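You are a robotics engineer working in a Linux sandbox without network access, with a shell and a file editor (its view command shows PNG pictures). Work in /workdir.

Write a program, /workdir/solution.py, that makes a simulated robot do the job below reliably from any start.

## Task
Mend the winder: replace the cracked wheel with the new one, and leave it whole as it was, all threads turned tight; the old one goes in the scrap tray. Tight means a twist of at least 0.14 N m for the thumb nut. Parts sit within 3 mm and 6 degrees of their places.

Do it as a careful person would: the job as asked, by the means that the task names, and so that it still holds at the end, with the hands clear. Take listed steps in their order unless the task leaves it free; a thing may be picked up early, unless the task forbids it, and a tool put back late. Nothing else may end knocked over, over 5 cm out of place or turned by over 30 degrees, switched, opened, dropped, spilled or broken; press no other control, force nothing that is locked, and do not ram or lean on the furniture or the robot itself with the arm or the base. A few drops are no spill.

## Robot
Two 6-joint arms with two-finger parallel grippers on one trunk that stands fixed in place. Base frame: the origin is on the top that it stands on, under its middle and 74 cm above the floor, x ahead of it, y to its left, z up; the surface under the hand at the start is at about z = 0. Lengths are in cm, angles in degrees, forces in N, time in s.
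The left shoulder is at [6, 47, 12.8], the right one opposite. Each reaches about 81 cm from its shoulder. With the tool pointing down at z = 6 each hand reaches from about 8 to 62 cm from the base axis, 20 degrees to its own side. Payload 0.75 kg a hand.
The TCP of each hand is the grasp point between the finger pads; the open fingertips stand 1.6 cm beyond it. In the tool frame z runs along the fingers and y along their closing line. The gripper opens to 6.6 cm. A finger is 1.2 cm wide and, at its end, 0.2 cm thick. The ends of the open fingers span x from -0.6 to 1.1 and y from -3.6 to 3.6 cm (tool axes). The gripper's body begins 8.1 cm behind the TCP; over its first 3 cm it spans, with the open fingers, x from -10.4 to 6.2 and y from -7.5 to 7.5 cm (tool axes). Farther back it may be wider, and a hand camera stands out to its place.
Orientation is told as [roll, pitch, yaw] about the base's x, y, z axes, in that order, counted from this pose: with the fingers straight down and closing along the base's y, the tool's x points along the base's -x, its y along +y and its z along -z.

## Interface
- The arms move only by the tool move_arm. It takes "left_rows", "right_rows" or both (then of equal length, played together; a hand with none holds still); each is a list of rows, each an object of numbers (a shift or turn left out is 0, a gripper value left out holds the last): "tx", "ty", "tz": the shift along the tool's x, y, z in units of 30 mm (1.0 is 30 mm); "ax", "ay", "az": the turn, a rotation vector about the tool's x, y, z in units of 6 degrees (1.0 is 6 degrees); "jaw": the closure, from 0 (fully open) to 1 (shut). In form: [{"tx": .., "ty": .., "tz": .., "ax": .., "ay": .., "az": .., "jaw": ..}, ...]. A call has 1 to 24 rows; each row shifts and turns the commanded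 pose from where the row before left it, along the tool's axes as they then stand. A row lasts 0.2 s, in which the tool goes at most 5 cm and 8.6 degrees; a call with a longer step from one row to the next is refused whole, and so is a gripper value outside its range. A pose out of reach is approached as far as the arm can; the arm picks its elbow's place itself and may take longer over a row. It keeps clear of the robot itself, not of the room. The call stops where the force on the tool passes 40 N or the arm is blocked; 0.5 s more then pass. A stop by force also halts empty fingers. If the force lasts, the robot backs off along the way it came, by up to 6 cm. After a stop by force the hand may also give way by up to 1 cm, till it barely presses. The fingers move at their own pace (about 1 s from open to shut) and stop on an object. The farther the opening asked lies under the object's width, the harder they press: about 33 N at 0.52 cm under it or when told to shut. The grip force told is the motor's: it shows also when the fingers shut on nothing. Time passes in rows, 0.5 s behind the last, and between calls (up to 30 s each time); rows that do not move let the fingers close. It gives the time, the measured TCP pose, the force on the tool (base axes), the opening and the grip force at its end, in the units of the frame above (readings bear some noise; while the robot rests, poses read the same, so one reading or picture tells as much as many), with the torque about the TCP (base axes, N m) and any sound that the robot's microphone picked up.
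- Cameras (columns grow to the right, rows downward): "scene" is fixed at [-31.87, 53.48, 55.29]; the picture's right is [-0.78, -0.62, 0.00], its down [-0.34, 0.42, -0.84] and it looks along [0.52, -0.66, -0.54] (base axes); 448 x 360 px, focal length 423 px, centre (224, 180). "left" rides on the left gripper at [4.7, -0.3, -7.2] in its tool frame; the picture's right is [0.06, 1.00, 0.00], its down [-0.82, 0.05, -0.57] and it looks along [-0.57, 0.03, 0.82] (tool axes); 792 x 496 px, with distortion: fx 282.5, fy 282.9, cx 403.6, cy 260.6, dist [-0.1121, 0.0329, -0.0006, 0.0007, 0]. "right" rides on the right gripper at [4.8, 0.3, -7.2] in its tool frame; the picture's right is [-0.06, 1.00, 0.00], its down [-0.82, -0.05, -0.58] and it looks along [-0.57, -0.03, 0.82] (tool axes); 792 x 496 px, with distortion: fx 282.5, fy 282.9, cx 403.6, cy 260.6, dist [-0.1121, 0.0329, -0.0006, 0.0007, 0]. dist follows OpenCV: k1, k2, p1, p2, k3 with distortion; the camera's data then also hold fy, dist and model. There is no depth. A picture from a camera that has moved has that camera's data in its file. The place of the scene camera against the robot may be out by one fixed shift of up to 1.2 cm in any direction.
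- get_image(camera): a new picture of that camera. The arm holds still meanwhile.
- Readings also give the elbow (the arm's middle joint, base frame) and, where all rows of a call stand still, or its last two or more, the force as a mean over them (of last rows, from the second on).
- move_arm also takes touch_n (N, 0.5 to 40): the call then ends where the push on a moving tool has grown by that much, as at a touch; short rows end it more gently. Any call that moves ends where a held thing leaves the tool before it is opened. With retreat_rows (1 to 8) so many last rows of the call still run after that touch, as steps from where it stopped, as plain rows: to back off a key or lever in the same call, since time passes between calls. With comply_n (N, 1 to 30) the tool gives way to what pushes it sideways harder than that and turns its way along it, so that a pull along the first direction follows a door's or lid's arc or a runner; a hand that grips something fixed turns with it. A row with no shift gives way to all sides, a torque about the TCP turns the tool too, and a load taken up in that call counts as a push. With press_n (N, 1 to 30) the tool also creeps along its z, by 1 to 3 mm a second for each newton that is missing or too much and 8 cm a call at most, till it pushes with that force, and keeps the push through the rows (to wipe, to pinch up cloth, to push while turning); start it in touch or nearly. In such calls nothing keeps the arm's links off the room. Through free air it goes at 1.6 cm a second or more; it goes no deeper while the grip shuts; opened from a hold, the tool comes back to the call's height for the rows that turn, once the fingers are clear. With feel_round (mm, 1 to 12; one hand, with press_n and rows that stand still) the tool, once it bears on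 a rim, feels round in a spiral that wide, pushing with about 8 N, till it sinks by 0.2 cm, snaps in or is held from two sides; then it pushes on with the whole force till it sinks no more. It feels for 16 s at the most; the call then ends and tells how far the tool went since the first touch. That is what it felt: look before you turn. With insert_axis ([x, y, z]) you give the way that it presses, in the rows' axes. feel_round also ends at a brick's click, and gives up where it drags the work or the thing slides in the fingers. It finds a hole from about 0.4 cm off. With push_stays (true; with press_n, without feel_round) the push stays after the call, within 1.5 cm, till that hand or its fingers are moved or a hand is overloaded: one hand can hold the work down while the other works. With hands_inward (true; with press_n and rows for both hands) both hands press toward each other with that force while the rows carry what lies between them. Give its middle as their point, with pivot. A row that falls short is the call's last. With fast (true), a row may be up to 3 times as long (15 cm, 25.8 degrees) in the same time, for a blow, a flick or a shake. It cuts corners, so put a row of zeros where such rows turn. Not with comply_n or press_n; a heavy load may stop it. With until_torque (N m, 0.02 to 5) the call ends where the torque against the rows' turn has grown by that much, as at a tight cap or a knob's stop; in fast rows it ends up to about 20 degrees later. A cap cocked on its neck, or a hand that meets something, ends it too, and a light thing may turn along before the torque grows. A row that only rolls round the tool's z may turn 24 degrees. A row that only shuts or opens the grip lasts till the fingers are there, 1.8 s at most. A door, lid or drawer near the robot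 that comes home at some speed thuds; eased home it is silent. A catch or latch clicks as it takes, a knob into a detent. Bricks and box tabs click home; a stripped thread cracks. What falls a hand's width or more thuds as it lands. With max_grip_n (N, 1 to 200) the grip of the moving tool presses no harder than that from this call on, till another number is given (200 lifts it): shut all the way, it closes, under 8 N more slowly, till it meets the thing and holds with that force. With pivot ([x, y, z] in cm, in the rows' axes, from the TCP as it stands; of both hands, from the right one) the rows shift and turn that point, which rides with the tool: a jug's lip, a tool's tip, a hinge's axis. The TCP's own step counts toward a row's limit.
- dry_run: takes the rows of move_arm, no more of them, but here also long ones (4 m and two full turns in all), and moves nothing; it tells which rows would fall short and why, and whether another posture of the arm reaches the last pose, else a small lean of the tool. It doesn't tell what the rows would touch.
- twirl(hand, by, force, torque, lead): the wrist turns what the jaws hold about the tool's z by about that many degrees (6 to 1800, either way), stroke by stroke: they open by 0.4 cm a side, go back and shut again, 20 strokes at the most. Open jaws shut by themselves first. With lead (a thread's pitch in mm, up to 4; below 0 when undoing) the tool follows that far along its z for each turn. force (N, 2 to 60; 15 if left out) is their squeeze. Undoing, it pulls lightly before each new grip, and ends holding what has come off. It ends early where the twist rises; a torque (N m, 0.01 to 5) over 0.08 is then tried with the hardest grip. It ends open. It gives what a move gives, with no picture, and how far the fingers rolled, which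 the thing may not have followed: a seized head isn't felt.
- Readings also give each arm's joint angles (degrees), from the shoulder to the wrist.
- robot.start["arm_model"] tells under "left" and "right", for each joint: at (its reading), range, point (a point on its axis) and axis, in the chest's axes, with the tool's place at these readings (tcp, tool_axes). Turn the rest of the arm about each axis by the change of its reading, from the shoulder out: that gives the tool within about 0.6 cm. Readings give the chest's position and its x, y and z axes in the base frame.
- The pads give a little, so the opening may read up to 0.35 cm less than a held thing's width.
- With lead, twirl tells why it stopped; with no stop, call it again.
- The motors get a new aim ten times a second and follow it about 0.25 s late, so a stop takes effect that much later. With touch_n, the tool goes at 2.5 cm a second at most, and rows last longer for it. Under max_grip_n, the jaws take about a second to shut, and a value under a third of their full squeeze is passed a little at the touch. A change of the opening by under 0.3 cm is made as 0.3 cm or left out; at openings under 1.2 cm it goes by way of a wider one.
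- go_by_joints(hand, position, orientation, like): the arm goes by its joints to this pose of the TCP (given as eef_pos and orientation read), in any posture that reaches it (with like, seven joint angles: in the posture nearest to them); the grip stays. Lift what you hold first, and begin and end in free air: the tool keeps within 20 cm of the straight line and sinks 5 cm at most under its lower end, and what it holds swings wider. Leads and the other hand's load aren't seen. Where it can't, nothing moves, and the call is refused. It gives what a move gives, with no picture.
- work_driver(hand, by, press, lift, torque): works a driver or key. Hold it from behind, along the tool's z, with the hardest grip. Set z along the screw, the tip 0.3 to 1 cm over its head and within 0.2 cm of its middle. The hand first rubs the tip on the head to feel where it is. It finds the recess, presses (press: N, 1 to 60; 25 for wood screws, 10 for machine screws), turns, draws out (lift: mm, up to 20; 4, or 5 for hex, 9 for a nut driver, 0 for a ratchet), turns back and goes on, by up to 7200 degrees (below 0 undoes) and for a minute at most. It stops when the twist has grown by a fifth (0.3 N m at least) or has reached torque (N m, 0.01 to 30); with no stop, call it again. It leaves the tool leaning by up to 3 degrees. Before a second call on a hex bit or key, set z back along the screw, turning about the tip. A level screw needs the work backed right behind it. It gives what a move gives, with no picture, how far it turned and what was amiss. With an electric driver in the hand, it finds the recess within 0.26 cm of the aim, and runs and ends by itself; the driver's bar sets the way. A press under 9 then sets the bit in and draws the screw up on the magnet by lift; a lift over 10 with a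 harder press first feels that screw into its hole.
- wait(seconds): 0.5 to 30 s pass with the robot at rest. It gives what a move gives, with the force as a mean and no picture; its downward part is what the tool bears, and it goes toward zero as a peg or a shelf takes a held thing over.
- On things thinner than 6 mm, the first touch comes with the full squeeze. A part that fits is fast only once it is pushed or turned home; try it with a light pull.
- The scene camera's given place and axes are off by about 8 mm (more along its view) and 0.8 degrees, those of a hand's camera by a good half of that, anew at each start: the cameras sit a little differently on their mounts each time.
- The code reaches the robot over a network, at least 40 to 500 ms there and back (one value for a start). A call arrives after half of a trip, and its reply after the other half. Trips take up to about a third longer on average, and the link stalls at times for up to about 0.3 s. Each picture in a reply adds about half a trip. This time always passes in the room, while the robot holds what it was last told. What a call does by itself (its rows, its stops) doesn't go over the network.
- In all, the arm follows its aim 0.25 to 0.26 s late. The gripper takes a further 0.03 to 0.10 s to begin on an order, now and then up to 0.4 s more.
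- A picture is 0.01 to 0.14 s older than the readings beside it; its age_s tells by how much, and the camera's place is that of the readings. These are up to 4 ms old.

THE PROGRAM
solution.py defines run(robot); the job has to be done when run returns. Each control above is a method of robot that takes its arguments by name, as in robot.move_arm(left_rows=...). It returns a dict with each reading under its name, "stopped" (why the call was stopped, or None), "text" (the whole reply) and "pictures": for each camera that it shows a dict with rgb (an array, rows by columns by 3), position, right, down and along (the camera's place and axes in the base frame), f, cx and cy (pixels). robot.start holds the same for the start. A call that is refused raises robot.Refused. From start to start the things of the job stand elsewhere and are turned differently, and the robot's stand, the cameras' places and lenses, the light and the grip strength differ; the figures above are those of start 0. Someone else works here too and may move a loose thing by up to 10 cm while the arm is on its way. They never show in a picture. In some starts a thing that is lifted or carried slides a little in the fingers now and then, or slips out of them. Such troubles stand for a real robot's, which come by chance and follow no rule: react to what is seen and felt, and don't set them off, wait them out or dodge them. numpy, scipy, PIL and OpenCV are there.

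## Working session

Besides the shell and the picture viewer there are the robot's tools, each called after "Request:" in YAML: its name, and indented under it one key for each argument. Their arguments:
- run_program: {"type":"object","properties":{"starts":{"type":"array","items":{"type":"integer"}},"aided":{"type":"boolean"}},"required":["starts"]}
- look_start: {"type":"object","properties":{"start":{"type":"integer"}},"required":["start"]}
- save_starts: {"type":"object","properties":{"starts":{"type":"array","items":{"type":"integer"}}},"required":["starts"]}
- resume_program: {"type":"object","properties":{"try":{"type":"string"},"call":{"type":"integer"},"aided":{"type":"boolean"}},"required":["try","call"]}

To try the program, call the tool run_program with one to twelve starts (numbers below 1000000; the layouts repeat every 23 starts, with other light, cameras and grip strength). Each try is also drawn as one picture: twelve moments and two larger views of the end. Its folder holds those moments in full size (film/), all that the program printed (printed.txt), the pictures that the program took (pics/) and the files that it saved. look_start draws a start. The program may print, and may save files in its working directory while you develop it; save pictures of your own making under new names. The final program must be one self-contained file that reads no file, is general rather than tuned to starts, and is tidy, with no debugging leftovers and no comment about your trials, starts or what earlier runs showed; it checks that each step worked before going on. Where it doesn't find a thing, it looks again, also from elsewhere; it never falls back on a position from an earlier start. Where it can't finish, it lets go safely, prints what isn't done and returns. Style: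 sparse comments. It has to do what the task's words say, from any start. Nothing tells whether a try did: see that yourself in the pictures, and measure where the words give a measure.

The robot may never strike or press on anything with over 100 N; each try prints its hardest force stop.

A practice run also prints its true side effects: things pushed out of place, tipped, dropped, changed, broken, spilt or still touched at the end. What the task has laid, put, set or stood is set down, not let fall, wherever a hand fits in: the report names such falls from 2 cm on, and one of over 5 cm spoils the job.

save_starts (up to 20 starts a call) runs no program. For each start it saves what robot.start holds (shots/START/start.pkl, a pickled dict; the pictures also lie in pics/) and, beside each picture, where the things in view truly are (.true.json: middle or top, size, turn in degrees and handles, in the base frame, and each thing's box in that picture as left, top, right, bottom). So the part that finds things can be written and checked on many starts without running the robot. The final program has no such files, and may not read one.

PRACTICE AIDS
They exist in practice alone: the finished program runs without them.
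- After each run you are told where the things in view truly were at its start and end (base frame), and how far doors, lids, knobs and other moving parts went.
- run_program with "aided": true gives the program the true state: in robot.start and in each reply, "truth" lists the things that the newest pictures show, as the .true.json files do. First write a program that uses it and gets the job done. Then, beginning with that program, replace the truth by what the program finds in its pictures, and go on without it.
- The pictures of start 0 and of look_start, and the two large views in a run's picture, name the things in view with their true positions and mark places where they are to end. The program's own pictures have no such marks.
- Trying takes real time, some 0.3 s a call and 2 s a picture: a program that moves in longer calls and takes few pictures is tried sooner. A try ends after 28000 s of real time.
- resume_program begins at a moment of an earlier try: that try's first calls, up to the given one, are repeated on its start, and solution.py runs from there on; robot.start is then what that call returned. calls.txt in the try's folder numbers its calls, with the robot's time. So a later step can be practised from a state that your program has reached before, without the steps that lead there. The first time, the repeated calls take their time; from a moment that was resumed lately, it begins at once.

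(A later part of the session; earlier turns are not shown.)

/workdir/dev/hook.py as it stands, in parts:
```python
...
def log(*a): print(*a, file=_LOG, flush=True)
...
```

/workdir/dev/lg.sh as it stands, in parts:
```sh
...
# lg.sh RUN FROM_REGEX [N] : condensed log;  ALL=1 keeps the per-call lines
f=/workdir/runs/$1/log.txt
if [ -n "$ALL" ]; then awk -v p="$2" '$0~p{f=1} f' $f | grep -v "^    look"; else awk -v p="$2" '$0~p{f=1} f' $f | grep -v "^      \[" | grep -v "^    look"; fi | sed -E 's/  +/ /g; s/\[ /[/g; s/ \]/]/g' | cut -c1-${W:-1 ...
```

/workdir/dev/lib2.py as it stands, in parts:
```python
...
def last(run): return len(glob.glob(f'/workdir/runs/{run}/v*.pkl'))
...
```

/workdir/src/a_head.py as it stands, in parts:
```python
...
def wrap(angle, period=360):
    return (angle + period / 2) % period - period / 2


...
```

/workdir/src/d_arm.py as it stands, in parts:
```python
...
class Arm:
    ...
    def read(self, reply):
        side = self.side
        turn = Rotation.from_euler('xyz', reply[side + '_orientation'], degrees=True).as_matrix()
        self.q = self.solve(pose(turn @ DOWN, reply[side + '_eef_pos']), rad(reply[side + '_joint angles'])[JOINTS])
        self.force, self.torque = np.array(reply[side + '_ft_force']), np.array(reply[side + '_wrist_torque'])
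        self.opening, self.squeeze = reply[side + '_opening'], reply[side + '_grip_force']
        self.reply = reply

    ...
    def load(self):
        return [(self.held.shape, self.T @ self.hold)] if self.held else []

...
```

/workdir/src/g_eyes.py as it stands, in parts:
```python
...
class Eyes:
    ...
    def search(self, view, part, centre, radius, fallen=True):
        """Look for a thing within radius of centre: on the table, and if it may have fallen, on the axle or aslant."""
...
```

Request:
run_program:
  starts: [100,101,102,103,104,105,106,107,108,109,110,111]
  aided: true

```text
start 100: the program ran to its end; ended at 496 s after 383 calls; force stops 0; side effects: none; picture: runs/022_start100/film.png
truly, at the start (base frame, cm): bobbin winder middle [19.2, -1.9, 3.8], turned -92.0 degrees; new wheel middle [16.8, -27.9, 2.5], turned 121.0 degrees; bearing bridge middle [19.3, 1.1, 4.1], turned -92.0 degrees; crank middle [19.3, 1.6, 7.2], turned -92.0 degrees; thumb nut middle [19.3, 1.1, 7.0], turned -92.0 degrees; cracked wheel middle [19.3, 1.1, 3.5], turned -92.0 degrees; scrap tray top [8.6, 21.7, 0.4], turned -95.0 degrees; winder leaflet middle [40.8, 2.6, 13.3], turned -93.0 degrees; spare wheel board middle [17.1, -21.8, 1.0], turned -64.0 degrees; scrap tray middle [8.6, 21.7, 1.3], turned -95.0 degrees
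truly, at the end (base frame, cm): bobbin winder middle [19.2, -1.8, 3.8], turned -92.0 degrees; new wheel middle [19.2, 1.2, 3.5], turned 108.0 degrees; bearing bridge middle [19.2, 1.2, 4.1], turned -91.0 degrees; crank middle [19.3, 1.8, 7.2], turned -92.0 degrees; thumb nut middle [19.3, 1.2, 7.0], turned 37.0 degrees; cracked wheel middle [8.5, 22.0, 2.1], turned -89.0 degrees; scrap tray top [8.6, 21.7, 0.4], turned -95.0 degrees; spare wheel board middle [17.1, -21.8, 1.0], turned -64.0 degrees; scrap tray middle [8.6, 21.7, 1.3], turned -95.0 degrees; winder leaflet middle [40.8, 2.6, 13.3], turned -93.0 degrees
The winder is mended and the cracked wheel is in the scrap tray.

start 101: the program ran to its end; ended at 965 s after 618 calls; force stops 0; side effects: none; picture: runs/022_start101/film.png
truly, at the start (base frame, cm): bobbin winder middle [15.2, -2.6, 3.8], turned 105.0 degrees; new wheel middle [0.2, 26.0, 2.4], turned -1.0 degrees; bearing bridge middle [16.0, -5.5, 4.1], turned 105.0 degrees; crank middle [16.1, -6.0, 7.2], turned 105.0 degrees; thumb nut middle [16.0, -5.5, 7.0], turned 105.0 degrees; cracked wheel middle [16.0, -5.5, 3.5], turned 105.0 degrees; scrap tray top [6.1, -24.5, 0.4], turned 71.0 degrees; spare wheel board middle [6.0, 20.8, 1.0], turned 84.0 degrees; scrap tray middle [6.1, -24.5, 1.3], turned 71.0 degrees
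truly, at the end (base frame, cm): bobbin winder middle [15.2, -2.8, 3.8], turned 104.0 degrees; new wheel middle [15.9, -5.7, 3.5], turned 103.0 degrees; bearing bridge middle [15.9, -5.7, 4.1], turned 104.0 degrees; crank middle [16.0, -6.2, 7.2], turned 103.0 degrees; thumb nut middle [15.9, -5.7, 7.0], turned -173.0 degrees; cracked wheel middle [6.1, -24.5, 2.1], turned 109.0 degrees; scrap tray top [6.1, -24.5, 0.4], turned 71.0 degrees; scrap tray middle [6.1, -24.5, 1.3], turned 71.0 degrees; spare wheel board middle [6.0, 20.8, 1.0], turned 84.0 degrees
Trying again: the new wheel cannot be placed as it is held
The winder is mended and the cracked wheel is in the scrap tray.

start 102: the program ran to its end; ended at 891 s after 601 calls; force stops 0; side effects: none; picture: runs/022_start102/film.png
truly, at the start (base frame, cm): bobbin winder middle [14.3, -0.4, 3.8], turned -80.0 degrees; new wheel middle [13.2, -28.0, 2.4], turned -59.0 degrees; bearing bridge middle [13.8, 2.5, 4.1], turned -80.0 degrees; crank middle [13.7, 3.0, 7.2], turned -80.0 degrees; thumb nut middle [13.8, 2.5, 7.0], turned -80.0 degrees; cracked wheel middle [13.8, 2.5, 3.5], turned -80.0 degrees; scrap tray top [21.8, 20.5, 0.4], turned -93.0 degrees; scrap tray middle [21.8, 20.5, 1.3], turned -93.0 degrees; winder leaflet middle [46.0, 0.2, 13.3], turned -84.0 degrees; spare wheel board middle [20.2, -30.9, 1.0], turned -81.0 degrees
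truly, at the end (base frame, cm): bobbin winder middle [14.2, -0.1, 3.8], turned -80.0 degrees; new wheel middle [13.7, 2.8, 3.5], turned -68.0 degrees; bearing bridge middle [13.7, 2.8, 4.1], turned -80.0 degrees; crank middle [13.6, 3.3, 7.2], turned -79.0 degrees; thumb nut middle [13.7, 2.8, 7.0], turned -9.0 degrees; cracked wheel middle [21.6, 20.4, 2.1], turned -60.0 degrees; scrap tray top [21.8, 20.5, 0.4], turned -93.0 degrees; spare wheel board middle [20.2, -30.9, 1.0], turned -81.0 degrees; scrap tray middle [21.8, 20.5, 1.3], turned -93.0 degrees; winder leaflet middle [46.0, 0.2, 13.3], turned -84.0 degrees
Trying again: the crank slipped out
The winder is mended and the cracked wheel is in the scrap tray.

start 103: the program ran to its end; ended at 829 s after 547 calls; force stops 0; side effects: none; picture: runs/022_start103/film.png
truly, at the start (base frame, cm): bobbin winder middle [15.3, 0.5, 3.8], turned -86.0 degrees; new wheel middle [12.7, -21.0, 2.2], turned -130.0 degrees; bearing bridge middle [15.1, 3.5, 4.1], turned -86.0 degrees; crank middle [15.0, 4.0, 7.2], turned -86.0 degrees; thumb nut middle [15.1, 3.5, 7.0], turned -86.0 degrees; cracked wheel middle [15.1, 3.5, 3.5], turned -86.0 degrees; scrap tray top [16.4, 24.6, 0.4], turned -69.0 degrees; winder leaflet middle [40.0, -5.6, 13.3], turned -96.0 degrees; scrap tray middle [16.4, 24.6, 1.3], turned -69.0 degrees; spare wheel board middle [18.5, -27.4, 1.0], turned -121.0 degrees
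truly, at the end (base frame, cm): bobbin winder middle [15.3, 0.5, 3.8], turned -86.0 degrees; new wheel middle [15.1, 3.5, 3.5], turned -157.0 degrees; bearing bridge middle [15.1, 3.5, 4.1], turned -86.0 degrees; crank middle [15.0, 4.0, 7.2], turned -86.0 degrees; thumb nut middle [15.1, 3.5, 7.0], turned -43.0 degrees; cracked wheel middle [16.2, 24.5, 2.1], turned -91.0 degrees; scrap tray top [16.4, 24.6, 0.4], turned -69.0 degrees; spare wheel board middle [18.5, -27.4, 1.0], turned -121.0 degrees; scrap tray middle [16.4, 24.6, 1.3], turned -69.0 degrees; winder leaflet middle [40.0, -5.6, 13.3], turned -96.0 degrees
The winder is mended and the cracked wheel is in the scrap tray.

start 104: the program ran to its end; ended at 406 s after 294 calls; force stops 0; side effects: none; picture: runs/022_start104/film.png
truly, at the start (base frame, cm): bobbin winder middle [23.7, -3.9, 3.8], turned -105.0 degrees; new wheel middle [21.2, -25.5, 2.5], turned 72.0 degrees; bearing bridge middle [24.4, -1.0, 4.1], turned -105.0 degrees; crank middle [24.6, -0.5, 7.2], turned -105.0 degrees; thumb nut middle [24.4, -1.0, 7.0], turned -105.0 degrees; cracked wheel middle [24.4, -1.0, 3.5], turned -105.0 degrees; scrap tray top [13.9, 17.1, 0.4], turned -69.0 degrees; winder leaflet middle [46.1, 0.0, 13.3], turned -92.0 degrees; spare wheel board middle [23.0, -30.5, 1.0], turned -105.0 degrees; scrap tray middle [13.9, 17.1, 1.3], turned -69.0 degrees
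truly, at the end (base frame, cm): bobbin winder middle [23.6, -3.8, 3.8], turned -105.0 degrees; new wheel middle [24.4, -0.9, 3.5], turned 75.0 degrees; bearing bridge middle [24.4, -0.9, 4.1], turned -105.0 degrees; crank middle [24.5, -0.3, 7.2], turned -105.0 degrees; thumb nut middle [34.7, 0.4, 0.8], turned 175.0 degrees; cracked wheel middle [14.2, 17.2, 2.1], turned -103.0 degrees; scrap tray top [13.9, 17.1, 0.4], turned -69.0 degrees; winder leaflet middle [46.1, 0.0, 13.3], turned -92.0 degrees; spare wheel board middle [23.0, -30.5, 1.0], turned -105.0 degrees; scrap tray middle [13.9, 17.1, 1.3], turned -69.0 degrees
Trying again: the thumb nut is not where it was
Trying again: the nut is out of reach
Trying again: the nut is out of reach
Trying again: the nut is out of reach
Trying again: the nut is out of reach
Trying again: the nut is out of reach
Trying again: the nut is out of reach
Not done: the thumb nut could not be brought to its place

start 105: the program ran to its end; ended at 824 s after 500 calls; force stops 0; side effects: none; picture: runs/022_start105/film.png
truly, at the start (base frame, cm): bobbin winder middle [16.2, -3.8, 3.8], turned -64.0 degrees; new wheel middle [10.5, -26.7, 2.5], turned 148.0 degrees; bearing bridge middle [14.9, -1.2, 4.1], turned -64.0 degrees; crank middle [14.6, -0.7, 7.2], turned -64.0 degrees; thumb nut middle [14.9, -1.2, 7.0], turned -64.0 degrees; cracked wheel middle [14.9, -1.2, 3.5], turned -64.0 degrees; scrap tray top [9.7, 27.5, 0.4], turned -70.0 degrees; winder leaflet middle [40.2, 0.2, 13.3], turned -97.0 degrees; spare wheel board middle [15.7, -26.2, 1.0], turned -87.0 degrees; scrap tray middle [9.7, 27.5, 1.3], turned -70.0 degrees
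truly, at the end (base frame, cm): bobbin winder middle [16.2, -3.8, 3.8], turned -64.0 degrees; new wheel middle [14.8, -1.1, 3.5], turned 105.0 degrees; bearing bridge middle [14.8, -1.1, 4.1], turned -64.0 degrees; crank middle [14.6, -0.7, 7.2], turned -63.0 degrees; thumb nut middle [14.9, -1.1, 7.0], turned -23.0 degrees; cracked wheel middle [9.7, 27.8, 2.1], turned -104.0 degrees; scrap tray top [9.7, 27.5, 0.4], turned -70.0 degrees; spare wheel board middle [15.7, -26.2, 1.0], turned -87.0 degrees; scrap tray middle [9.7, 27.5, 1.3], turned -70.0 degrees; winder leaflet middle [40.2, 0.2, 13.3], turned -97.0 degrees
The winder is mended and the cracked wheel is in the scrap tray.

start 106: the program ran to its end; ended at 469 s after 341 calls; force stops 0; side effects: none; picture: runs/022_start106/film.png
truly, at the start (base frame, cm): bobbin winder middle [21.7, 4.4, 3.8], turned -86.0 degrees; new wheel middle [18.6, -16.7, 2.4], turned 118.0 degrees; bearing bridge middle [21.5, 7.4, 4.1], turned -86.0 degrees; crank middle [21.4, 7.9, 7.2], turned -86.0 degrees; thumb nut middle [21.5, 7.4, 7.0], turned -86.0 degrees; cracked wheel middle [21.5, 7.4, 3.5], turned -86.0 degrees; scrap tray top [15.0, 25.0, 0.4], turned -61.0 degrees; winder leaflet middle [45.0, -0.5, 13.3], turned -79.0 degrees; scrap tray middle [15.0, 25.0, 1.3], turned -61.0 degrees; spare wheel board middle [17.1, -23.2, 1.0], turned -109.0 degrees
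truly, at the end (base frame, cm): bobbin winder middle [21.6, 4.7, 3.8], turned -86.0 degrees; new wheel middle [21.4, 7.6, 3.5], turned 33.0 degrees; bearing bridge middle [21.3, 7.7, 4.1], turned -86.0 degrees; crank middle [21.4, 8.2, 7.2], turned -85.0 degrees; thumb nut middle [21.4, 7.6, 7.0], turned 7.0 degrees; cracked wheel middle [15.1, 25.1, 2.1], turned -90.0 degrees; scrap tray top [15.0, 25.0, 0.4], turned -61.0 degrees; scrap tray middle [15.0, 25.0, 1.3], turned -61.0 degrees; spare wheel board middle [17.1, -23.2, 1.0], turned -109.0 degrees; winder leaflet middle [45.0, -0.5, 13.3], turned -79.0 degrees
The winder is mended and the cracked wheel is in the scrap tray.

start 107: the program ran to its end; ended at 776 s after 466 calls; force stops 0; side effects: none; picture: runs/022_start107/film.png
truly, at the start (base frame, cm): bobbin winder middle [18.5, -7.0, 3.8], turned -58.0 degrees; new wheel middle [25.6, -33.5, 1.7], turned 24.0 degrees; bearing bridge middle [17.0, -4.4, 4.1], turned -58.0 degrees; crank middle [16.7, -4.0, 7.2], turned -58.0 degrees; thumb nut middle [17.0, -4.4, 7.0], turned -58.0 degrees; cracked wheel middle [17.0, -4.4, 3.5], turned -58.0 degrees; scrap tray top [15.6, 22.8, 0.4], turned -69.0 degrees; winder leaflet middle [42.7, -4.2, 13.3], turned -94.0 degrees; scrap tray middle [15.6, 22.8, 1.3], turned -69.0 degrees; spare wheel board middle [14.1, -28.3, 1.0], turned -78.0 degrees
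truly, at the end (base frame, cm): bobbin winder middle [18.4, -7.3, 3.8], turned -58.0 degrees; new wheel middle [16.9, -4.7, 3.5], turned 27.0 degrees; bearing bridge middle [16.8, -4.7, 4.1], turned -58.0 degrees; crank middle [16.5, -4.3, 7.2], turned -57.0 degrees; thumb nut middle [16.8, -4.7, 7.0], turned -37.0 degrees; cracked wheel middle [15.2, 23.1, 2.1], turned -121.0 degrees; scrap tray top [15.6, 22.8, 0.4], turned -69.0 degrees; spare wheel board middle [14.1, -28.3, 1.0], turned -78.0 degrees; scrap tray middle [15.6, 22.8, 1.3], turned -69.0 degrees; winder leaflet middle [42.7, -4.2, 13.3], turned -94.0 degrees
The winder is mended and the cracked wheel is in the scrap tray.

start 108: the program ran to its end; ended at 587 s after 390 calls; force stops 0; side effects: none; picture: runs/022_start108/film.png
truly, at the start (base frame, cm): bobbin winder middle [16.6, -5.0, 3.8], turned -92.0 degrees; new wheel middle [26.2, -27.0, 2.4], turned 34.0 degrees; bearing bridge middle [16.7, -2.0, 4.1], turned -92.0 degrees; crank middle [16.7, -1.5, 7.2], turned -92.0 degrees; thumb nut middle [16.7, -2.0, 7.0], turned -92.0 degrees; cracked wheel middle [16.7, -2.0, 3.5], turned -92.0 degrees; scrap tray top [16.1, 22.2, 0.4], turned -125.0 degrees; winder leaflet middle [44.4, -8.0, 13.3], turned -94.0 degrees; spare wheel board middle [20.1, -25.3, 1.0], turned -100.0 degrees; scrap tray middle [16.1, 22.2, 1.3], turned -125.0 degrees
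truly, at the end (base frame, cm): bobbin winder middle [16.6, -5.0, 3.8], turned -92.0 degrees; new wheel middle [16.7, -2.0, 3.5], turned 55.0 degrees; bearing bridge middle [16.7, -2.0, 4.1], turned -92.0 degrees; crank middle [16.8, -1.5, 7.2], turned -93.0 degrees; thumb nut middle [16.7, -2.0, 7.0], turned -153.0 degrees; cracked wheel middle [16.1, 22.5, 2.1], turned -122.0 degrees; scrap tray top [16.1, 22.2, 0.4], turned -125.0 degrees; spare wheel board middle [20.1, -25.3, 1.0], turned -100.0 degrees; scrap tray middle [16.1, 22.2, 1.3], turned -125.0 degrees; winder leaflet middle [44.4, -8.0, 13.3], turned -94.0 degrees
The winder is mended and the cracked wheel is in the scrap tray.

start 109: the program ran to its end; ended at 983 s after 498 calls; force stops 0; side effects: none; picture: runs/022_start109/film.png
truly, at the start (base frame, cm): bobbin winder middle [15.3, -1.5, 3.8], turned -75.0 degrees; new wheel middle [26.3, -33.9, 2.5], turned -132.0 degrees; bearing bridge middle [14.5, 1.4, 4.1], turned -75.0 degrees; crank middle [14.4, 1.9, 7.2], turned -75.0 degrees; thumb nut middle [14.5, 1.4, 7.0], turned -75.0 degrees; cracked wheel middle [14.5, 1.4, 3.5], turned -75.0 degrees; scrap tray top [19.2, 19.4, 0.4], turned -105.0 degrees; winder leaflet middle [44.5, -0.2, 13.3], turned -99.0 degrees; scrap tray middle [19.2, 19.4, 1.3], turned -105.0 degrees; spare wheel board middle [21.8, -32.7, 1.0], turned -75.0 degrees
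truly, at the end (base frame, cm): bobbin winder middle [16.3, -0.5, 3.8], turned -78.0 degrees; new wheel middle [15.8, 2.5, 3.5], turned -149.0 degrees; bearing bridge middle [15.7, 2.4, 4.1], turned -78.0 degrees; crank middle [16.2, 2.8, 7.2], turned -142.0 degrees; thumb nut middle [15.7, 2.5, 7.0], turned 11.0 degrees; cracked wheel middle [18.8, 19.6, 2.1], turned -80.0 degrees; scrap tray top [19.2, 19.4, 0.4], turned -105.0 degrees; spare wheel board middle [21.8, -32.7, 1.0], turned -75.0 degrees; scrap tray middle [19.2, 19.4, 1.3], turned -105.0 degrees; winder leaflet middle [44.5, -0.2, 13.3], turned -99.0 degrees; folded teal t-shirt middle [30.6, 72.6, 3.0], turned -89.0 degrees; folded teal t-shirt middle [31.2, 73.1, 1.0], turned -91.0 degrees
Trying again: the fingers did not close on the thumb nut
The winder is mended and the cracked wheel is in the scrap tray.

start 110: the program ran to its end; ended at 1119 s after 706 calls; force stops 0; side effects: none; picture: runs/022_start110/film.png
truly, at the start (base frame, cm): bobbin winder middle [17.9, -3.2, 3.8], turned -41.0 degrees; new wheel middle [19.3, -27.1, 2.5], turned -50.0 degrees; bearing bridge middle [15.7, -1.2, 4.1], turned -41.0 degrees; crank middle [15.3, -0.8, 7.2], turned -41.0 degrees; thumb nut middle [15.7, -1.2, 7.0], turned -41.0 degrees; cracked wheel middle [15.7, -1.2, 3.5], turned -41.0 degrees; scrap tray top [20.4, 18.7, 0.4], turned -82.0 degrees; winder leaflet middle [43.9, -3.2, 13.3], turned -89.0 degrees; spare wheel board middle [23.8, -23.8, 1.0], turned -64.0 degrees; scrap tray middle [20.4, 18.7, 1.3], turned -82.0 degrees
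truly, at the end (base frame, cm): bobbin winder middle [17.9, -3.2, 3.8], turned -40.0 degrees; new wheel middle [15.5, -1.3, 3.5], turned -50.0 degrees; bearing bridge middle [15.5, -1.3, 4.1], turned -40.0 degrees; crank middle [15.2, -1.0, 7.2], turned -42.0 degrees; thumb nut middle [15.6, -1.3, 7.0], turned -108.0 degrees; cracked wheel middle [20.1, 18.8, 2.1], turned -51.0 degrees; scrap tray top [20.4, 18.7, 0.4], turned -82.0 degrees; spare wheel board middle [23.8, -23.8, 1.0], turned -64.0 degrees; scrap tray middle [20.4, 18.7, 1.3], turned -82.0 degrees; winder leaflet middle [43.9, -3.2, 13.3], turned -89.0 degrees
The winder is mended and the cracked wheel is in the scrap tray.

start 111: the program ran to its end; ended at 626 s after 457 calls; force stops 0; side effects: none; picture: runs/022_start111/film.png
truly, at the start (base frame, cm): bobbin winder middle [18.8, -4.2, 3.8], turned -80.0 degrees; new wheel middle [19.9, -27.0, 2.5], turned -56.0 degrees; bearing bridge middle [18.3, -1.3, 4.1], turned -80.0 degrees; crank middle [18.2, -0.8, 7.2], turned -80.0 degrees; thumb nut middle [18.3, -1.3, 7.0], turned -80.0 degrees; cracked wheel middle [18.3, -1.3, 3.5], turned -80.0 degrees; scrap tray top [11.5, 15.8, 0.4], turned -91.0 degrees; winder leaflet middle [40.8, 5.3, 13.3], turned -84.0 degrees; spare wheel board middle [15.5, -25.3, 1.0], turned -70.0 degrees; scrap tray middle [11.5, 15.8, 1.3], turned -91.0 degrees
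truly, at the end (base frame, cm): bobbin winder middle [18.7, -4.3, 3.8], turned -79.0 degrees; new wheel middle [18.2, -1.4, 3.5], turned -50.0 degrees; bearing bridge middle [18.1, -1.4, 4.1], turned -79.0 degrees; crank middle [30.6, 38.8, 1.9], turned -151.0 degrees; thumb nut middle [32.7, -30.1, 0.8], turned 164.0 degrees; cracked wheel middle [11.5, 15.9, 2.1], turned -100.0 degrees; scrap tray top [11.5, 15.8, 0.4], turned -91.0 degrees; spare wheel board middle [15.5, -25.3, 1.0], turned -70.0 degrees; scrap tray middle [11.5, 15.8, 1.3], turned -91.0 degrees; winder leaflet middle [40.8, 5.3, 13.3], turned -84.0 degrees
Trying again: the crank slipped out
Trying again: the new wheel is not seen in the hand
While clearing up: the new wheel slipped out
Trying again: the bearing bridge slipped out
Trying again: the winder was not where it had been
Trying again: the winder was not where it had been
Trying again: the winder was not where it had been
Trying again: the winder was not where it had been
Trying again: the winder was not where it had been
Trying again: the winder was not where it had been
Trying again: the winder was not where it had been
Not done: the crank could not be brought to its place
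```

```bash
cd /workdir; grep -n '!! MISS' runs/022_*/log.txt | sed -E 's#runs/022_start##; s#/log.txt##' | cut -c1-150 | awk '!s[substr($0,1,3) substr($0,10)]++' | head -30; n=$(grep -n '!! MISS' runs/022_start104/log.txt | head -1 | cut -d: -f1); sed -n "$((n-14)),$((n+16))p" runs/022_start104/log.txt | sed -E 's/  +/ /g' | cut -c1-220
```

```text
101:407:!! MISS in put_on : the new wheel cannot be placed as it is held 0.98/128
102:325:!! MISS in take : the crank slipped out
104:491:!! MISS in put_on : the thumb nut is not where it was 0.54/18 0.88/37 0.00/0 0.73/11 0.74/46 0.41/23 0.34/22 0.00/0 0.79/15 0.62/26 0.79/15 0.
104:502:!! MISS in put_on : the nut is out of reach
109:787:!! MISS in put_on : the fingers did not close on the thumb nut 0.82/42
111:185:!! MISS in carry : the crank slipped out
111:334:!! MISS in in_hand : the new wheel is not seen in the hand 0.15/21 0.21/28
111:338:!! MISS in carry : the new wheel slipped out
111:411:!! MISS in thread : the bearing bridge slipped out
111:513:!! MISS in thread : the winder was not where it had been 0.98/156
111:556:!! MISS in thread : the winder was not where it had been 0.99/165
111:603:!! MISS in thread : the winder was not where it had been 0.99/160
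111:648:!! MISS in thread : the winder was not where it had been 0.95/153
111:697:!! MISS in thread : the winder was not where it had been 0.99/158
111:742:!! MISS in thread : the winder was not where it had been 0.98/158
111:789:!! MISS in thread : the winder was not where it had been 0.99/162
 lower left 9.3 7.0 touched True dz 1.85 w[-0.14 -0.03 7.35] [-0.1 0. 1.4]
 [381] l [24.65 -1. 9.37] [ 2.5 -0.3 136.3] F [-2.4 5.6 -0.9] Mz 0.05 op 2.7 22.7 
 swing left 0.0 55.9 -224.1 1.0 twist 0.05
 [382] l [24.69 -1. 9.36] [ 2.3 -0.2 136. ] F [ 1.3 -3. 1.6] Mz -0.05 op 3.92 0.3 
 [386] l [24.7 -1.07 9.37] [ 0.4 2.4 55. ] F [-0.6 1.4 1.6] Mz -0.12 op 3.92 0.1 
 swing left 0.0 -224.1 55.9 0.0 twist 0.12
 [387] l [24.69 -1.09 9.36] [-0.6 2.4 31.3] F [-1.4 1.9 0.1] Mz 0.09 op 3.92 0.0 
 swing left 0.0 55.9 30.9 0.0 twist 0.09
 [388] l [24.71 -1.08 9.36] [ 0.4 2.4 55.3] F [-0.1 0.7 0. ] Mz -0.06 op 3.92 0.2 
 swing left 0.0 30.9 55.9 0.0 twist 0.06
 look 68 left
 winder 1.00/79 True [ 24.56 -1.32 -105.55] [ 1.3 1.2 -2. -1.9 -0.6 1.7] TRUE [24.38 -0.9 ] -105.0
 refit thumb nut 0.25/16 False TRUE [34.7 0.4 0. ] yaw 175 tilt 0
 search thumb nut 12.0 0.54/18 0.88/37 0.00/0 0.73/11 0.74/46 0.41/23 0.34/22 0.00/0 0.79/15 0.62/26 0.79/15 0.65/26 0.00/0 0.55/22 0.51/20 0.00/0 0.67/31 0.00/0 0.00/0 False TRUE [34.7 0.4 0. ] yaw 175 tilt 0
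!! MISS in put_on : the thumb nut is not where it was 0.54/18 0.88/37 0.00/0 0.73/11 0.74/46 0.41/23 0.34/22 0.00/0 0.79/15 0.62/26 0.79/15 0.65/26 0.00/0 0.55/22 0.51/20 0.00/0 0.67/31 0.00/0 0.00/0
RECOVER t=388
 [392] l [24.72 -1.02 9.35] [ 0.6 2.2 55.6] F [-3.2 8.4 -1.4] Mz 0.01 op 4.9 0.0 
 [393] l [24.82 -0.88 11.6 ] [ 1.2 1.4 55.6] F [ 0.1 0.3 -5.4] Mz -0.07 op 4.9 0.1 
FIND thumb nut t=393
 [395] l [24.96 -0.93 18.02] [ 0. -12.2 0.2] F [ 0.2 -0.2 -3.9] Mz 0.07 op 4.9 0.0 
 look 69 left
 winder 0.98/122 True [ 24.45 -1.2 -105.4 ] [ 1.5 0.9 -1.3 -2. -0.9 1.5] TRUE [24.38 -0.9 ] -105.0
 search thumb nut 20.0 0.76/51 0.59/39 0.64/14 0.00/0 0.75/49 0.36/24 0.68/44 0.43/29 0.00/0 0.45/11 0.68/44 0.51/32 0.52/12 0.44/11 0.00/0 0.57/38 0.58/39 0.70/46 True [34.92 0.02 -0.13] [0. 0. 0.] TRUE [34.7 0.4 0. ] y
PUT_ON thumb nut t=395
 strokes left [ 0. -224. 56.] 0.1s
!! MISS in put_on : the nut is out of reach
RECOVER t=395
 [399] l [24.8 -0.84 18.54] [ 0. -12.4 -0.4] F [-0.2 1.4 -1.8] Mz 0.07 op 5.9 0.1 
PUT_ON thumb nut t=399
 strokes left [ 0. -224. 56.] 0.2s
!! MISS in put_on : the nut is out of reach
```

```bash
cd /workdir && n=$(grep -n '!! MISS' runs/022_start104/log.txt | head -1 | cut -d: -f1); sed -n "$((n-42)),$((n-14))p" runs/022_start104/log.txt | sed -E 's/  +/ /g' | cut -c1-180; for s in 100 101 102 103 105 106 107 108 109 110; do echo -n "$s: "; awk '/^PUT_ON thumb/{f=1} f' runs/022_start$s/log.txt | grep -E "lower.*w\[|refit thumb" | sed -n '3,6p' | sed -E 's/  +/ /g; s/.*touched (True|False) dz [-0-9.]+ /L /; s/.*TRUEw \[[^]]* ([0-9.]+) *\] yaw ([-0-9]+) tilt ([0-9]+)/T \1 y\2 t\3/' | tr '\n' '|'; echo; done
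```

```text
 [358] l [29.09 28.61 4.71] [ 0.1 0. -4.5] F [ 0.4 2. -5.1] Mz -0.04 op 3.92 0.1 
 [359] l [29.06 28.39 4.44] [-0.3 0.2 -4.8] F [-3.1 2.2 0.9] Mz 0.06 op 3.92 0.1 
 [360] l [29.12 28.48 4.84] [-0.2 -0.3 -4.6] F [ 0.7 0.2 -4.6] Mz -0.06 op 3.92 0.0 
 [362] l [29.1 28.51 1.8 ] [ 0.1 0.2 -4.5] F [ 0.8 -2. 3.9] Mz 0.01 op 3.92 0.0 
 lower left 2.1 10.0 touched False dz -0.11 
 [364] l [29.12 28.57 1.76] [ 0.2 0.2 -4.8] F [2. 0. 6.7] Mz -0.05 op 2.7 22.7 
 TAKE left thumb nut t=364
 [366] l [29.04 28.66 7.61] [ 0.3 0.4 -4.7] F [-0.2 0.9 -4.7] Mz 0.03 op 2.7 22.0 
 look 64 left
 in_hand 0.91/48 hold [-0.05 -0. 1.85] [ -1.1 2.1 160. ] at [29.08 28.66 5.76] [ 0.6 1.9 -164.7] TRUE [28. 29.2 5.8] yaw -69 tilt 0
 THREAD left 7.5 t=366
 [368] l [25.13 8.77 15.6 ] [ 0.9 1.8 56.2] F [-4.4 8.5 -3.4] Mz -0.1 op 2.7 22.1 
 look 65 left
 in_hand 0.88/47 hold [-0.05 -0. 1.83] [ -1.1 2.5 160. ] at [25.1 8.78 13.77] [ -0.3 1.1 -103.8] TRUE [24.7 9.1 13.8] yaw -9 tilt 2
 winder 0.93/53 True [ 24.56 -1.36 -105.5 ] [ 1.4 1.2 -1.9 -1.9 -0.6 1.6] TRUE [24.38 -0.9 ] -105.0
 [371] l [24.68 -1.34 11.8 ] [ 0.5 2.3 56.1] F [-4.8 11. -2.6] Mz -0.07 op 2.7 22.7 
 look 66 left
 in_hand 0.83/44 hold [-0.05 0. 1.81] [ -1.1 2.6 160. ] at w[-0.04 0.09 9.98] [-0.1 0.6 1.6] TRUEw [ 0.13 0.27 10.1 ] yaw 96 tilt 2
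 winder 0.99/81 True [ 24.58 -1.34 -105.55] [ 1.3 1.3 -2.1 -1.9 -0.6 1.6] TRUE [24.38 -0.9 ] -105.0
 OFFER left t=371
 [372] l [24.79 -1.41 10.3 ] [ 0. 2.6 55.9] F [ 4. -9.4 1.1] Mz 0.08 op 2.7 21.9 
 [373] l [24.71 -1.35 9.9 ] [ 0.1 2.7 55.8] F [ 4.4 -11.1 0.3] Mz 0.11 op 2.7 23.1 
 [374] l [24.61 -1.23 9.72] [ 0.5 2.6 55.7] F [ 5.3 -11.4 0.1] Mz 0.04 op 2.7 22.3 
 [375] l [24.67 -1.35 10.01] [-0.1 3. 55.8] F [ 3.2 -6.8 -2.5] Mz -0.06 op 2.7 22.3 
 look 67 left
 in_hand 0.87/46 hold [-0.05 0. 1.82] [ -1.1 2.5 160. ] at w[0.03 0.08 8.2 ] [ 0.1 -0.4 1.4] TRUEw [0.09 0.05 8.2 ] yaw 96 tilt 3
 winder 0.99/80 True [ 24.56 -1.33 -105.54] [ 1.3 1.2 -1.9 -1.9 -0.6 1.6] TRUE [24.38 -0.9 ] -105.0
 [377] l [24.6 -1.16 9.17] [ 0.3 2.7 55.8] F [-1.7 2.8 -1.3] Mz 0.0 op 2.7 22.3 stopped in row 4 (left hand): the force on the tool changed by as much
 lower left 9.3 7.0 touched True dz 1.85 w[-0.14 -0.03 7.35] [-0.1 0. 1.4]
100: 
101: 
102: 
103: 
105: 
106: 
107: 
108: 
109: 
110: 
```

```bash
cd /workdir && cat > dev/nutlog.py <<'EOF'
import sys,re,glob
for f in sorted(glob.glob(f'/workdir/runs/{sys.argv[1]}*/log.txt')):
    L=open(f).read().split('\n'); k=[i for i,l in enumerate(L) if l.startswith('PUT_ON thumb')]
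    if not k: continue
    out=[]
    for l in L[k[0]:]:
        l=re.sub(' +',' ',l).replace('[ ','[')
        if 'lower' in l and 'w[' in l: out.append('L'+l[l.index('w[')+1:])
        elif 'in_hand' in l and 'TRUEw' in l: pre='pre'+re.search(r'at w(\[.*?\])',l).group(1)+' T'+re.search(r'TRUEw (\[.*?\])',l).group(1)+l[l.rindex(' tilt'):] if 'at w' in l else ''
        elif 'refit thumb' in l and out:
            m=re.search(r'TRUEw \[\S+ \S+ (\S+?) ?\] yaw (\S+) tilt (\S+)',l); e=re.search(r'True w\[\S+ \S+ (\S+?) ?\]',l)
            out.append(f'{m.group(1)}({e and e.group(1)})' if m else 'off')
    print(f.split('start')[1][:-8],pre,*out[:6],len(out))
EOF
python dev/nutlog.py 022
```

```text
100 pre[-0. -0.01 8.15] T[0.2 -0.1 8.2] tilt 2 L[-0.14 0.06 6.91] [0.1 0.4 -6.7] 7.(7.01) 7.(7.02) 6.9(6.92) 6.8(6.82) 6.7(6.76) 12
101 pre[0.04 0.01 8.13] T[-0.05 0.2 8.1 ] tilt 2 L[0.07 -0.03 7.03] [0.2 0.2 -2.6] 7.(7.05) 7.(7.04) 6.9(6.97) 6.9(6.92) 6.8(6.87) 35
102 pre[-0.03 -0.02 8.22] T[0.06 0.01 8. ] tilt 1 L[-0.04 -0.02 7.2 ] [-0. 0.7 9.3] 7.(7.11) 7.(7.08) 6.9(7.05) 6.9(7.01) 6.9(6.98) 31
103 pre[0.02 -0.02 8.26] T[-0.01 0.01 8. ] tilt 0 L[0.03 0.01 7.24] [-0. -0.1 -13.1] 7.(7.13) 7.(7.1) 6.9(7.07) 6.9(7.01) 6.9(6.98) 32
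104 pre[0.03 0.08 8.2 ] T[0.09 0.05 8.2 ] tilt 3 L[-0.14 -0.03 7.35] [-0.1 0. 1.4] off 2
105 pre[0.02 -0.01 8.23] T[0.05 -0.12 8.1 ] tilt 0 L[-0.05 0.06 7.15] [0.2 0.4 3.3] 7.(7.09) 7.(7.05) 6.9(7.) 6.9(6.97) 6.9(6.93) 23
106 pre[-0.04 -0.02 8.23] T[-0.01 -0.09 8.2 ] tilt 3 L[-0.1 0.09 6.96] [-0.2 0.5 0.9] 6.9(6.98) 6.8(6.89) 6.8(6.82) 6.7(6.74) 6.6(6.65) 11
107 pre[-0. 0. 8.18] T[0.12 -0.09 8.3 ] tilt 3 L[-0.08 0.11 6.85] [0.1 0.2 -4.8] 7.(6.87) 6.9(6.85) 6.9(6.84) 6.8(6.78) 6.8(6.76) 25
108 pre[0.03 0.05 8.23] T[0.1 -0. 8.2] tilt 3 L[-0.15 0.01 6.94] [-0.3 -0.3 -135. ] 7.(7.01) 6.9(6.99) 6.9(6.97) 6.8(6.92) 6.8(6.89) 17
109 pre[-0.01 0.02 8.19] T[-0.1 0. 8.1] tilt 0 L[-0.02 -0.01 7.15] [-0.1 0. -5.9] 7.(7.15) 7.(7.08) 6.9(7.01) 6.9(6.98) 6.8(6.94) 26
110 pre[0.05 0.02 8.27] T[-0.05 0.05 8.2 ] tilt 3 L[0.01 0.16 7.01] [0.1 0.1 -42.7] 7.(6.99) 7.(7.01) 7.(7.02) 6.9(7.03) 6.9(7.02) 33
```

```bash
cd /workdir && cat > dev/track.py <<'EOF'
exec(open('/workdir/dev/lib2.py').read())
for run in sys.argv[1:]:
    out=[]; prev=None
    for n in range(1,last(run)+1):
        d = pickle.load(open(f'/workdir/runs/{run}/v{n:03d}.pkl','rb')); tr={t['name']:t for t in d['truth'] or [] if 'centre' in t}
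        if 'bobbin winder' in tr:
            w=tr['bobbin winder']; c=wrap(tr['crank']['yaw']-w['yaw']) if 'crank' in tr and 'crank' in d['mounted'] else (prev[3] if prev is not None else 0)
            now=np.r_[w['centre'][:2],w['yaw'],c]
            if prev is None or (abs(now-prev)>(.25,.25,1.5,2.5)).any(): out.append(f"{n}(t{d['t']:.0f}):{now[0]},{now[1]},{now[2]:.0f} c{c:.0f}"); prev=now
    print(run,' | '.join(out))
EOF
python dev/track.py 022_start109 022_start110 022_start102; n=$(grep -n '!! MISS' runs/022_start109/log.txt | head -1 | cut -d: -f1); sed -n "$((n-36)),$((n+6))p" runs/022_start109/log.txt | sed -E 's/  +/ /g' | cut -c1-150
```

```text
022_start109 1(t2):15.3,-1.5,-75 c0 | 98(t911):15.9,-1.3,-76 c0 | 99(t928):16.3,-0.5,-78 c-65
022_start110 1(t2):17.9,-3.2,-41 c0
022_start102 1(t2):14.3,-0.4,-80 c0 | 30(t301):14.2,-0.1,-80 c0 | 37(t348):14.2,-0.1,-80 c8 | 75(t529):14.2,-0.1,-80 c0
 [871] l [15.42 0.88 8.3 ] [ 0.4 18.3 -50.8] F [-3.5 13.2 0.4] Mz 0.16 op 2.74 12.6 
 swing left 18.0 78.7 -51.3 1.0 twist 0.16
 [872] l [15.46 0.82 8.24] [ 0.5 18.1 -51. ] F [ 1.5 -1.9 -0.9] Mz 0.01 op 3.84 0.0 
 [877] l [14.92 1.6 8.49] [-0. 18. 78.7] F [ 3.5 -8.4 -1.8] Mz -0.07 op 3.84 0.0 
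 swing left 18.0 -51.3 78.7 0.0 twist 0.07
 look 96 left
 winder 0.99/125 True [ 14.88 1.26 -75.82] [ 1.2 0.8 -1.3 -2.2 -1.3 -0.6] TRUE [14.52 1.4 ] -75.0
 refit thumb nut 0.97/58 True w[-0. -0.01 6.42] [ 0. 0. -5.9] TRUEw [-0.01 -0.02 6.3 ] yaw 99 tilt 0
 [879] l [14.93 1.78 8.19] [-0.1 18. 78.5] F [ 1.7 -8.3 -0.9] Mz 0.02 op 3.84 0.1 
 [880] l [14.93 1.9 8.22] [ 0.2 17.7 78.7] F [-1.3 2.3 -2.9] Mz -0.09 op 3.84 0.0 
 [881] l [15.02 1.67 8.37] [ 0. 18.2 78.8] F [-1.1 3.1 -2. ] Mz -0.08 op 3.84 0.0 
 [883] l [14.95 1.57 8.51] [-0.2 18.2 79.1] F [-0.4 2.6 -0.1] Mz 0.03 op 2.73 12.7 
 [888] l [15.34 0.84 8.3 ] [ 0.4 18.3 -50.5] F [-2.4 10. -0.2] Mz 0.16 op 2.73 12.1 
 swing left 18.0 78.7 -51.3 1.0 twist 0.16
 [890] l [15.37 0.79 8.26] [ 0.3 18.1 -50.6] F [ 0.6 -1.4 0.1] Mz 0.0 op 3.84 0.0 
 [894] l [14.98 1.66 8.42] [ 0. 18.1 78.6] F [ 2.9 -8.8 -1.8] Mz -0.06 op 3.84 0.1 
 swing left 18.0 -51.3 78.7 0.0 twist 0.06
 look 97 left
 winder 0.99/124 True [ 14.88 1.26 -75.82] [ 1.2 0.7 -1.3 -2.1 -1.3 -0.6] TRUE [14.52 1.4 ] -75.0
 refit thumb nut 0.93/56 True w[-0. -0. 6.41] [ 0. 0. -5.9] TRUEw [-0.01 -0.02 6.3 ] yaw 98 tilt 0
 [896] l [15.03 1.86 8.22] [-0.1 17.8 79. ] F [ 0.9 -1.2 0.6] Mz -0.03 op 3.84 0.0 
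 [898] l [14.97 1.83 8.32] [ 0.2 17.8 79.1] F [-1.3 5. -1.5] Mz 0.02 op 3.84 0.0 
 [899] l [14.92 1.64 8.38] [-0.1 18.3 78.7] F [-0.9 -0.6 -0.2] Mz 0.04 op 3.84 0.1 
 [900] l [14.93 1.63 8.39] [-0.1 18.3 78.6] F [ 0. -0.2 0.9] Mz -0.04 op 2.73 11.7 
 [905] l [14.33 1.63 8.44] [ 0.9 20.5 -51.4] F [-9.4 29.4 4.7] Mz 0.25 op 1.39 10.1 
 swing left 18.0 78.7 -51.3 1.0 twist 0.25
 [906] l [15.02 0.83 8.24] [ 0.1 18.5 -51.6] F [-2.9 10.8 -0.3] Mz 0.12 op 3.91 0.0 
 [911] l [13.86 0.68 9.09] [-0.7 20.4 77. ] F [ 1.1 -20. -1.6] Mz -0.35 op 3.91 0.7 
 swing left 18.0 -51.3 78.7 0.0 twist 0.35
 look 98 left
 winder 0.97/152 True [ 15.54 1.49 -77.29] [ 1.2 0.7 -1.3 -2.2 -1.3 -0.6] TRUE [15.17 1.61] -76.0
 refit thumb nut 0.82/42 True w[ 0.01 -0. 6.38] [ 0. 0. -5.9] TRUEw [-0.08 0.05 6.3 ] yaw 96 tilt 0
 [913] l [13.98 0.88 9.12] [-0.6 20. 76.6] F [ -7.8 -16.4 5.6] Mz -0.31 op 3.88 0.0 
 [914] l [14.24 1.2 9.15] [ 0.3 19.5 77.4] F [-13. -19.7 9.6] Mz -0.42 op 3.81 0.0 
 [916] l [16.98 3.56 7.36] [ 1. 14.9 81.1] F [-8.5 -1.9 5.1] Mz -0.06 op 4.0 3.5 
 [917] l [16.63 4.55 6.72] [ 2.3 12.6 80.6] F [-11.6 5.8 10. ] Mz -0.27 op 1.11 33.1 
!! MISS in put_on : the fingers did not close on the thumb nut 0.82/42
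RECOVER t=917
 [919] l [19.14 4.81 6.63] [ 0.6 13.3 82.7] F [-2.3 2.6 2.3] Mz -0.1 op 4.19 0.1 
 [920] l [21.35 6.23 11.48] [ 0.2 11.1 84.9] F [ 1.3 0.4 -5.1] Mz -0.07 op 4.21 0.1 
PUT_ON thumb nut t=920
 strokes left [ 15. -52. 83.] 1.3s
 CLOSE_IN left thumb nut t=920
```

```bash
cd /workdir && sed -n "326,350p" runs/022_start111/log.txt | sed -E 's/  +/ /g' | cut -c1-200; echo ...; sed -n "496,514p" runs/022_start111/log.txt | sed -E 's/  +/ /g' | cut -c1-200; grep -A8 '!! MISS.*slipped' runs/022_start1{11,02}/log.txt | grep -E "search|MISS" | sed -E 's/  +/ /g; s#runs/022_start##; s/( [01]\.[0-9]+\/[0-9]+)+/ ../' | cut -c1-200
```

```text
 [289] r [ 20.88 -26.62 4.87] [ 0.5 -0.4 -0.1] F [-1. -2.1 0.4] Mz 0.04 op 2.72 23.0 
 TAKE right new wheel t=289
 [291] r [ 20.84 -26.72 9.69] [ 0.3 -0.2 -0.1] F [ 0.6 0.9 -4.4] Mz 0.03 op 2.72 23.0 
 look 43 right
 in_hand 0.96/133 hold [ 0.27 -0.04 3.97] [ 0.6 0.5 -0.1] at [ 20.59 -26.74 5.72] [-0.3 0.3 0. ] TRUE [ 19.9 -27.1 5.6] yaw -56 tilt 0
 THREAD right 2.0 t=291
 [293] r [ 19.27 -11.18 13.76] [-0.3 -0.7 0.4] F [-1.4 -6.8 -2.6] Mz 0.07 op 2.46 0.1 
 look 44 right
!! MISS in in_hand : the new wheel is not seen in the hand 0.15/21 0.21/28
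RECOVER t=293
 CARRY right t=293
 [295] r [ 19.5 -11.29 13.71] [-0.4 -0.8 0.1] F [-0.1 -1.8 0.2] Mz 0.08 op 0.0 1.1 stopped in row 1 (right hand): the held thing left the tool; the comma
!! MISS in carry : the new wheel slipped out
 [297] r [ 19.49 -11.21 13.69] [-0.2 -0.8 0.1] F [1.2 1.5 1.3] Mz -0.05 op 4.14 0.0 
FIND new wheel t=297
 [298] r [ 22.13 -11.69 23.61] [-0.5 10.2 -0.1] F [-4.5 -6.7 -4.4] Mz -0.08 op 4.14 0.0 
 look 45 right
 winder 0.86/223 True [ 18.67 -1.1 -78.73] [ 0.3 0.3 -0.5 -0.2 -1.6 -1.9] TRUE [18.13 -1.36] -79.0
 search new wheel 20.0 0.96/192 0.26/52 0.44/87 0.20/40 True [ 20.45 -13.58 1.87] [24.1 11.1 2.4] TRUE [ 20.2 -14.6 -0.4] yaw -49 tilt 27
PUT_ON new wheel t=298
 plan new wheel ('right', array([24.1, 11.1, 2.4])) 0.1s
 CLOSE_IN right new wheel t=298
 [301] r [ 22.01 -16.03 11.84] [24.3 11.1 2.3] F [ 3.4 6.4 -0.7] Mz -0.03 op 4.14 0.0 
 [302] r [ 21.94 -16.04 11.8 ] [24.6 11. 2.4] F [ 4.4 6. -0.3] Mz -0.02 op 3.86 0.0 
 look 46 right
...
 [401] l [29.68 38.82 1.86] [ -0. 2.9 -22.7] F [0.9 1.2 3.1] Mz -0.02 op 3.53 0.0 
 lower left 2.1 10.0 touched False dz -0.06 
 [402] l [29.56 38.83 2.04] [ 0. 2.6 -22. ] F [ 5.7 -0.7 -3.5] Mz -0.01 op 3.53 0.0 
 [403] l [29.52 38.78 2.03] [ -0.2 2.6 -22.4] F [ 4.8 -2.2 0.3] Mz 0.02 op 2.52 22.3 
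 TAKE left crank t=403
 [405] l [29.57 38.75 7.7 ] [ -0.4 2.2 -22.5] F [ 0.6 -0.8 -5.2] Mz 0.01 op 2.52 21.8 
 look 69 left
 in_hand 0.67/48 0.68/49 hold [ 0.24 -0.02 1.99] [ -1.2 3.5 156. ] at [29.27 38.84 5.72] [ 0.7 1.3 -178.5] TRUE [29.05 38.49 5.6 ] yaw -179 tilt 1
 THREAD left 5.5 t=405
 [410] l [19.66 9.69 14.76] [-0.4 2.5 76.8] F [-1.4 7. -2.4] Mz -0.07 op 2.52 21.9 
 look 70 left
 in_hand 0.89/64 hold [ 0.24 -0. 1.9 ] [ -0.9 2.6 155.8] at [19.6 9.37 12.86] [ 0.3 0.1 -79. ] TRUE [19.4 9.06 12.7 ] yaw -80 tilt 1
 winder 0.93/23 0.17/42 False [ 18.53 -1.12 -78.97] [ 0.4 0.4 -0.8 -3.4 1.3 1. ] TRUE [18.13 -1.36] -79.0
FIND_WINDER left t=410
 [414] l [21.92 -1.06 21.77] [ 0.8 -0. 0.2] F [-4.1 13.8 -5.8] Mz 0.08 op 2.52 21.8 
 look 71 left
 winder 0.98/156 True [ 18.49 -1.11 -78.9 ] [ 0.4 0.4 -1. -3.4 1.1 1.1] TRUE [18.13 -1.36] -79.0
!! MISS in thread : the winder was not where it had been 0.98/156
RECOVER t=414
111/log.txt:!! MISS in carry : the crank slipped out
111/log.txt- search crank 20.0 .. True [20.53 4.34 0.83] [ 2.2 -5. -103.6] TRUE [20.28 4.96 -0.3 ] yaw -103 tilt 30
111/log.txt:!! MISS in carry : the new wheel slipped out
111/log.txt- search new wheel 20.0 .. True [ 20.45 -13.58 1.87] [24.1 11.1 2.4] TRUE [ 20.2 -14.6 -0.4] yaw -49 tilt 27
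111/log.txt:!! MISS in thread : the bearing bridge slipped out
111/log.txt- search bearing bridge 20.0 .. True [ 38.68 -36.63 0.04] [ 0. 0. -98.4] TRUE [ 38. -36.6 0. ] yaw -98 tilt 0
102/log.txt:!! MISS in take : the crank slipped out
102/log.txt- search crank 20.0 .. True w[0.04 0.02 5.36] [0. 0. 7.5] TRUEw [ 0.07 -0.02 5.3 ] yaw 8 tilt 0
```

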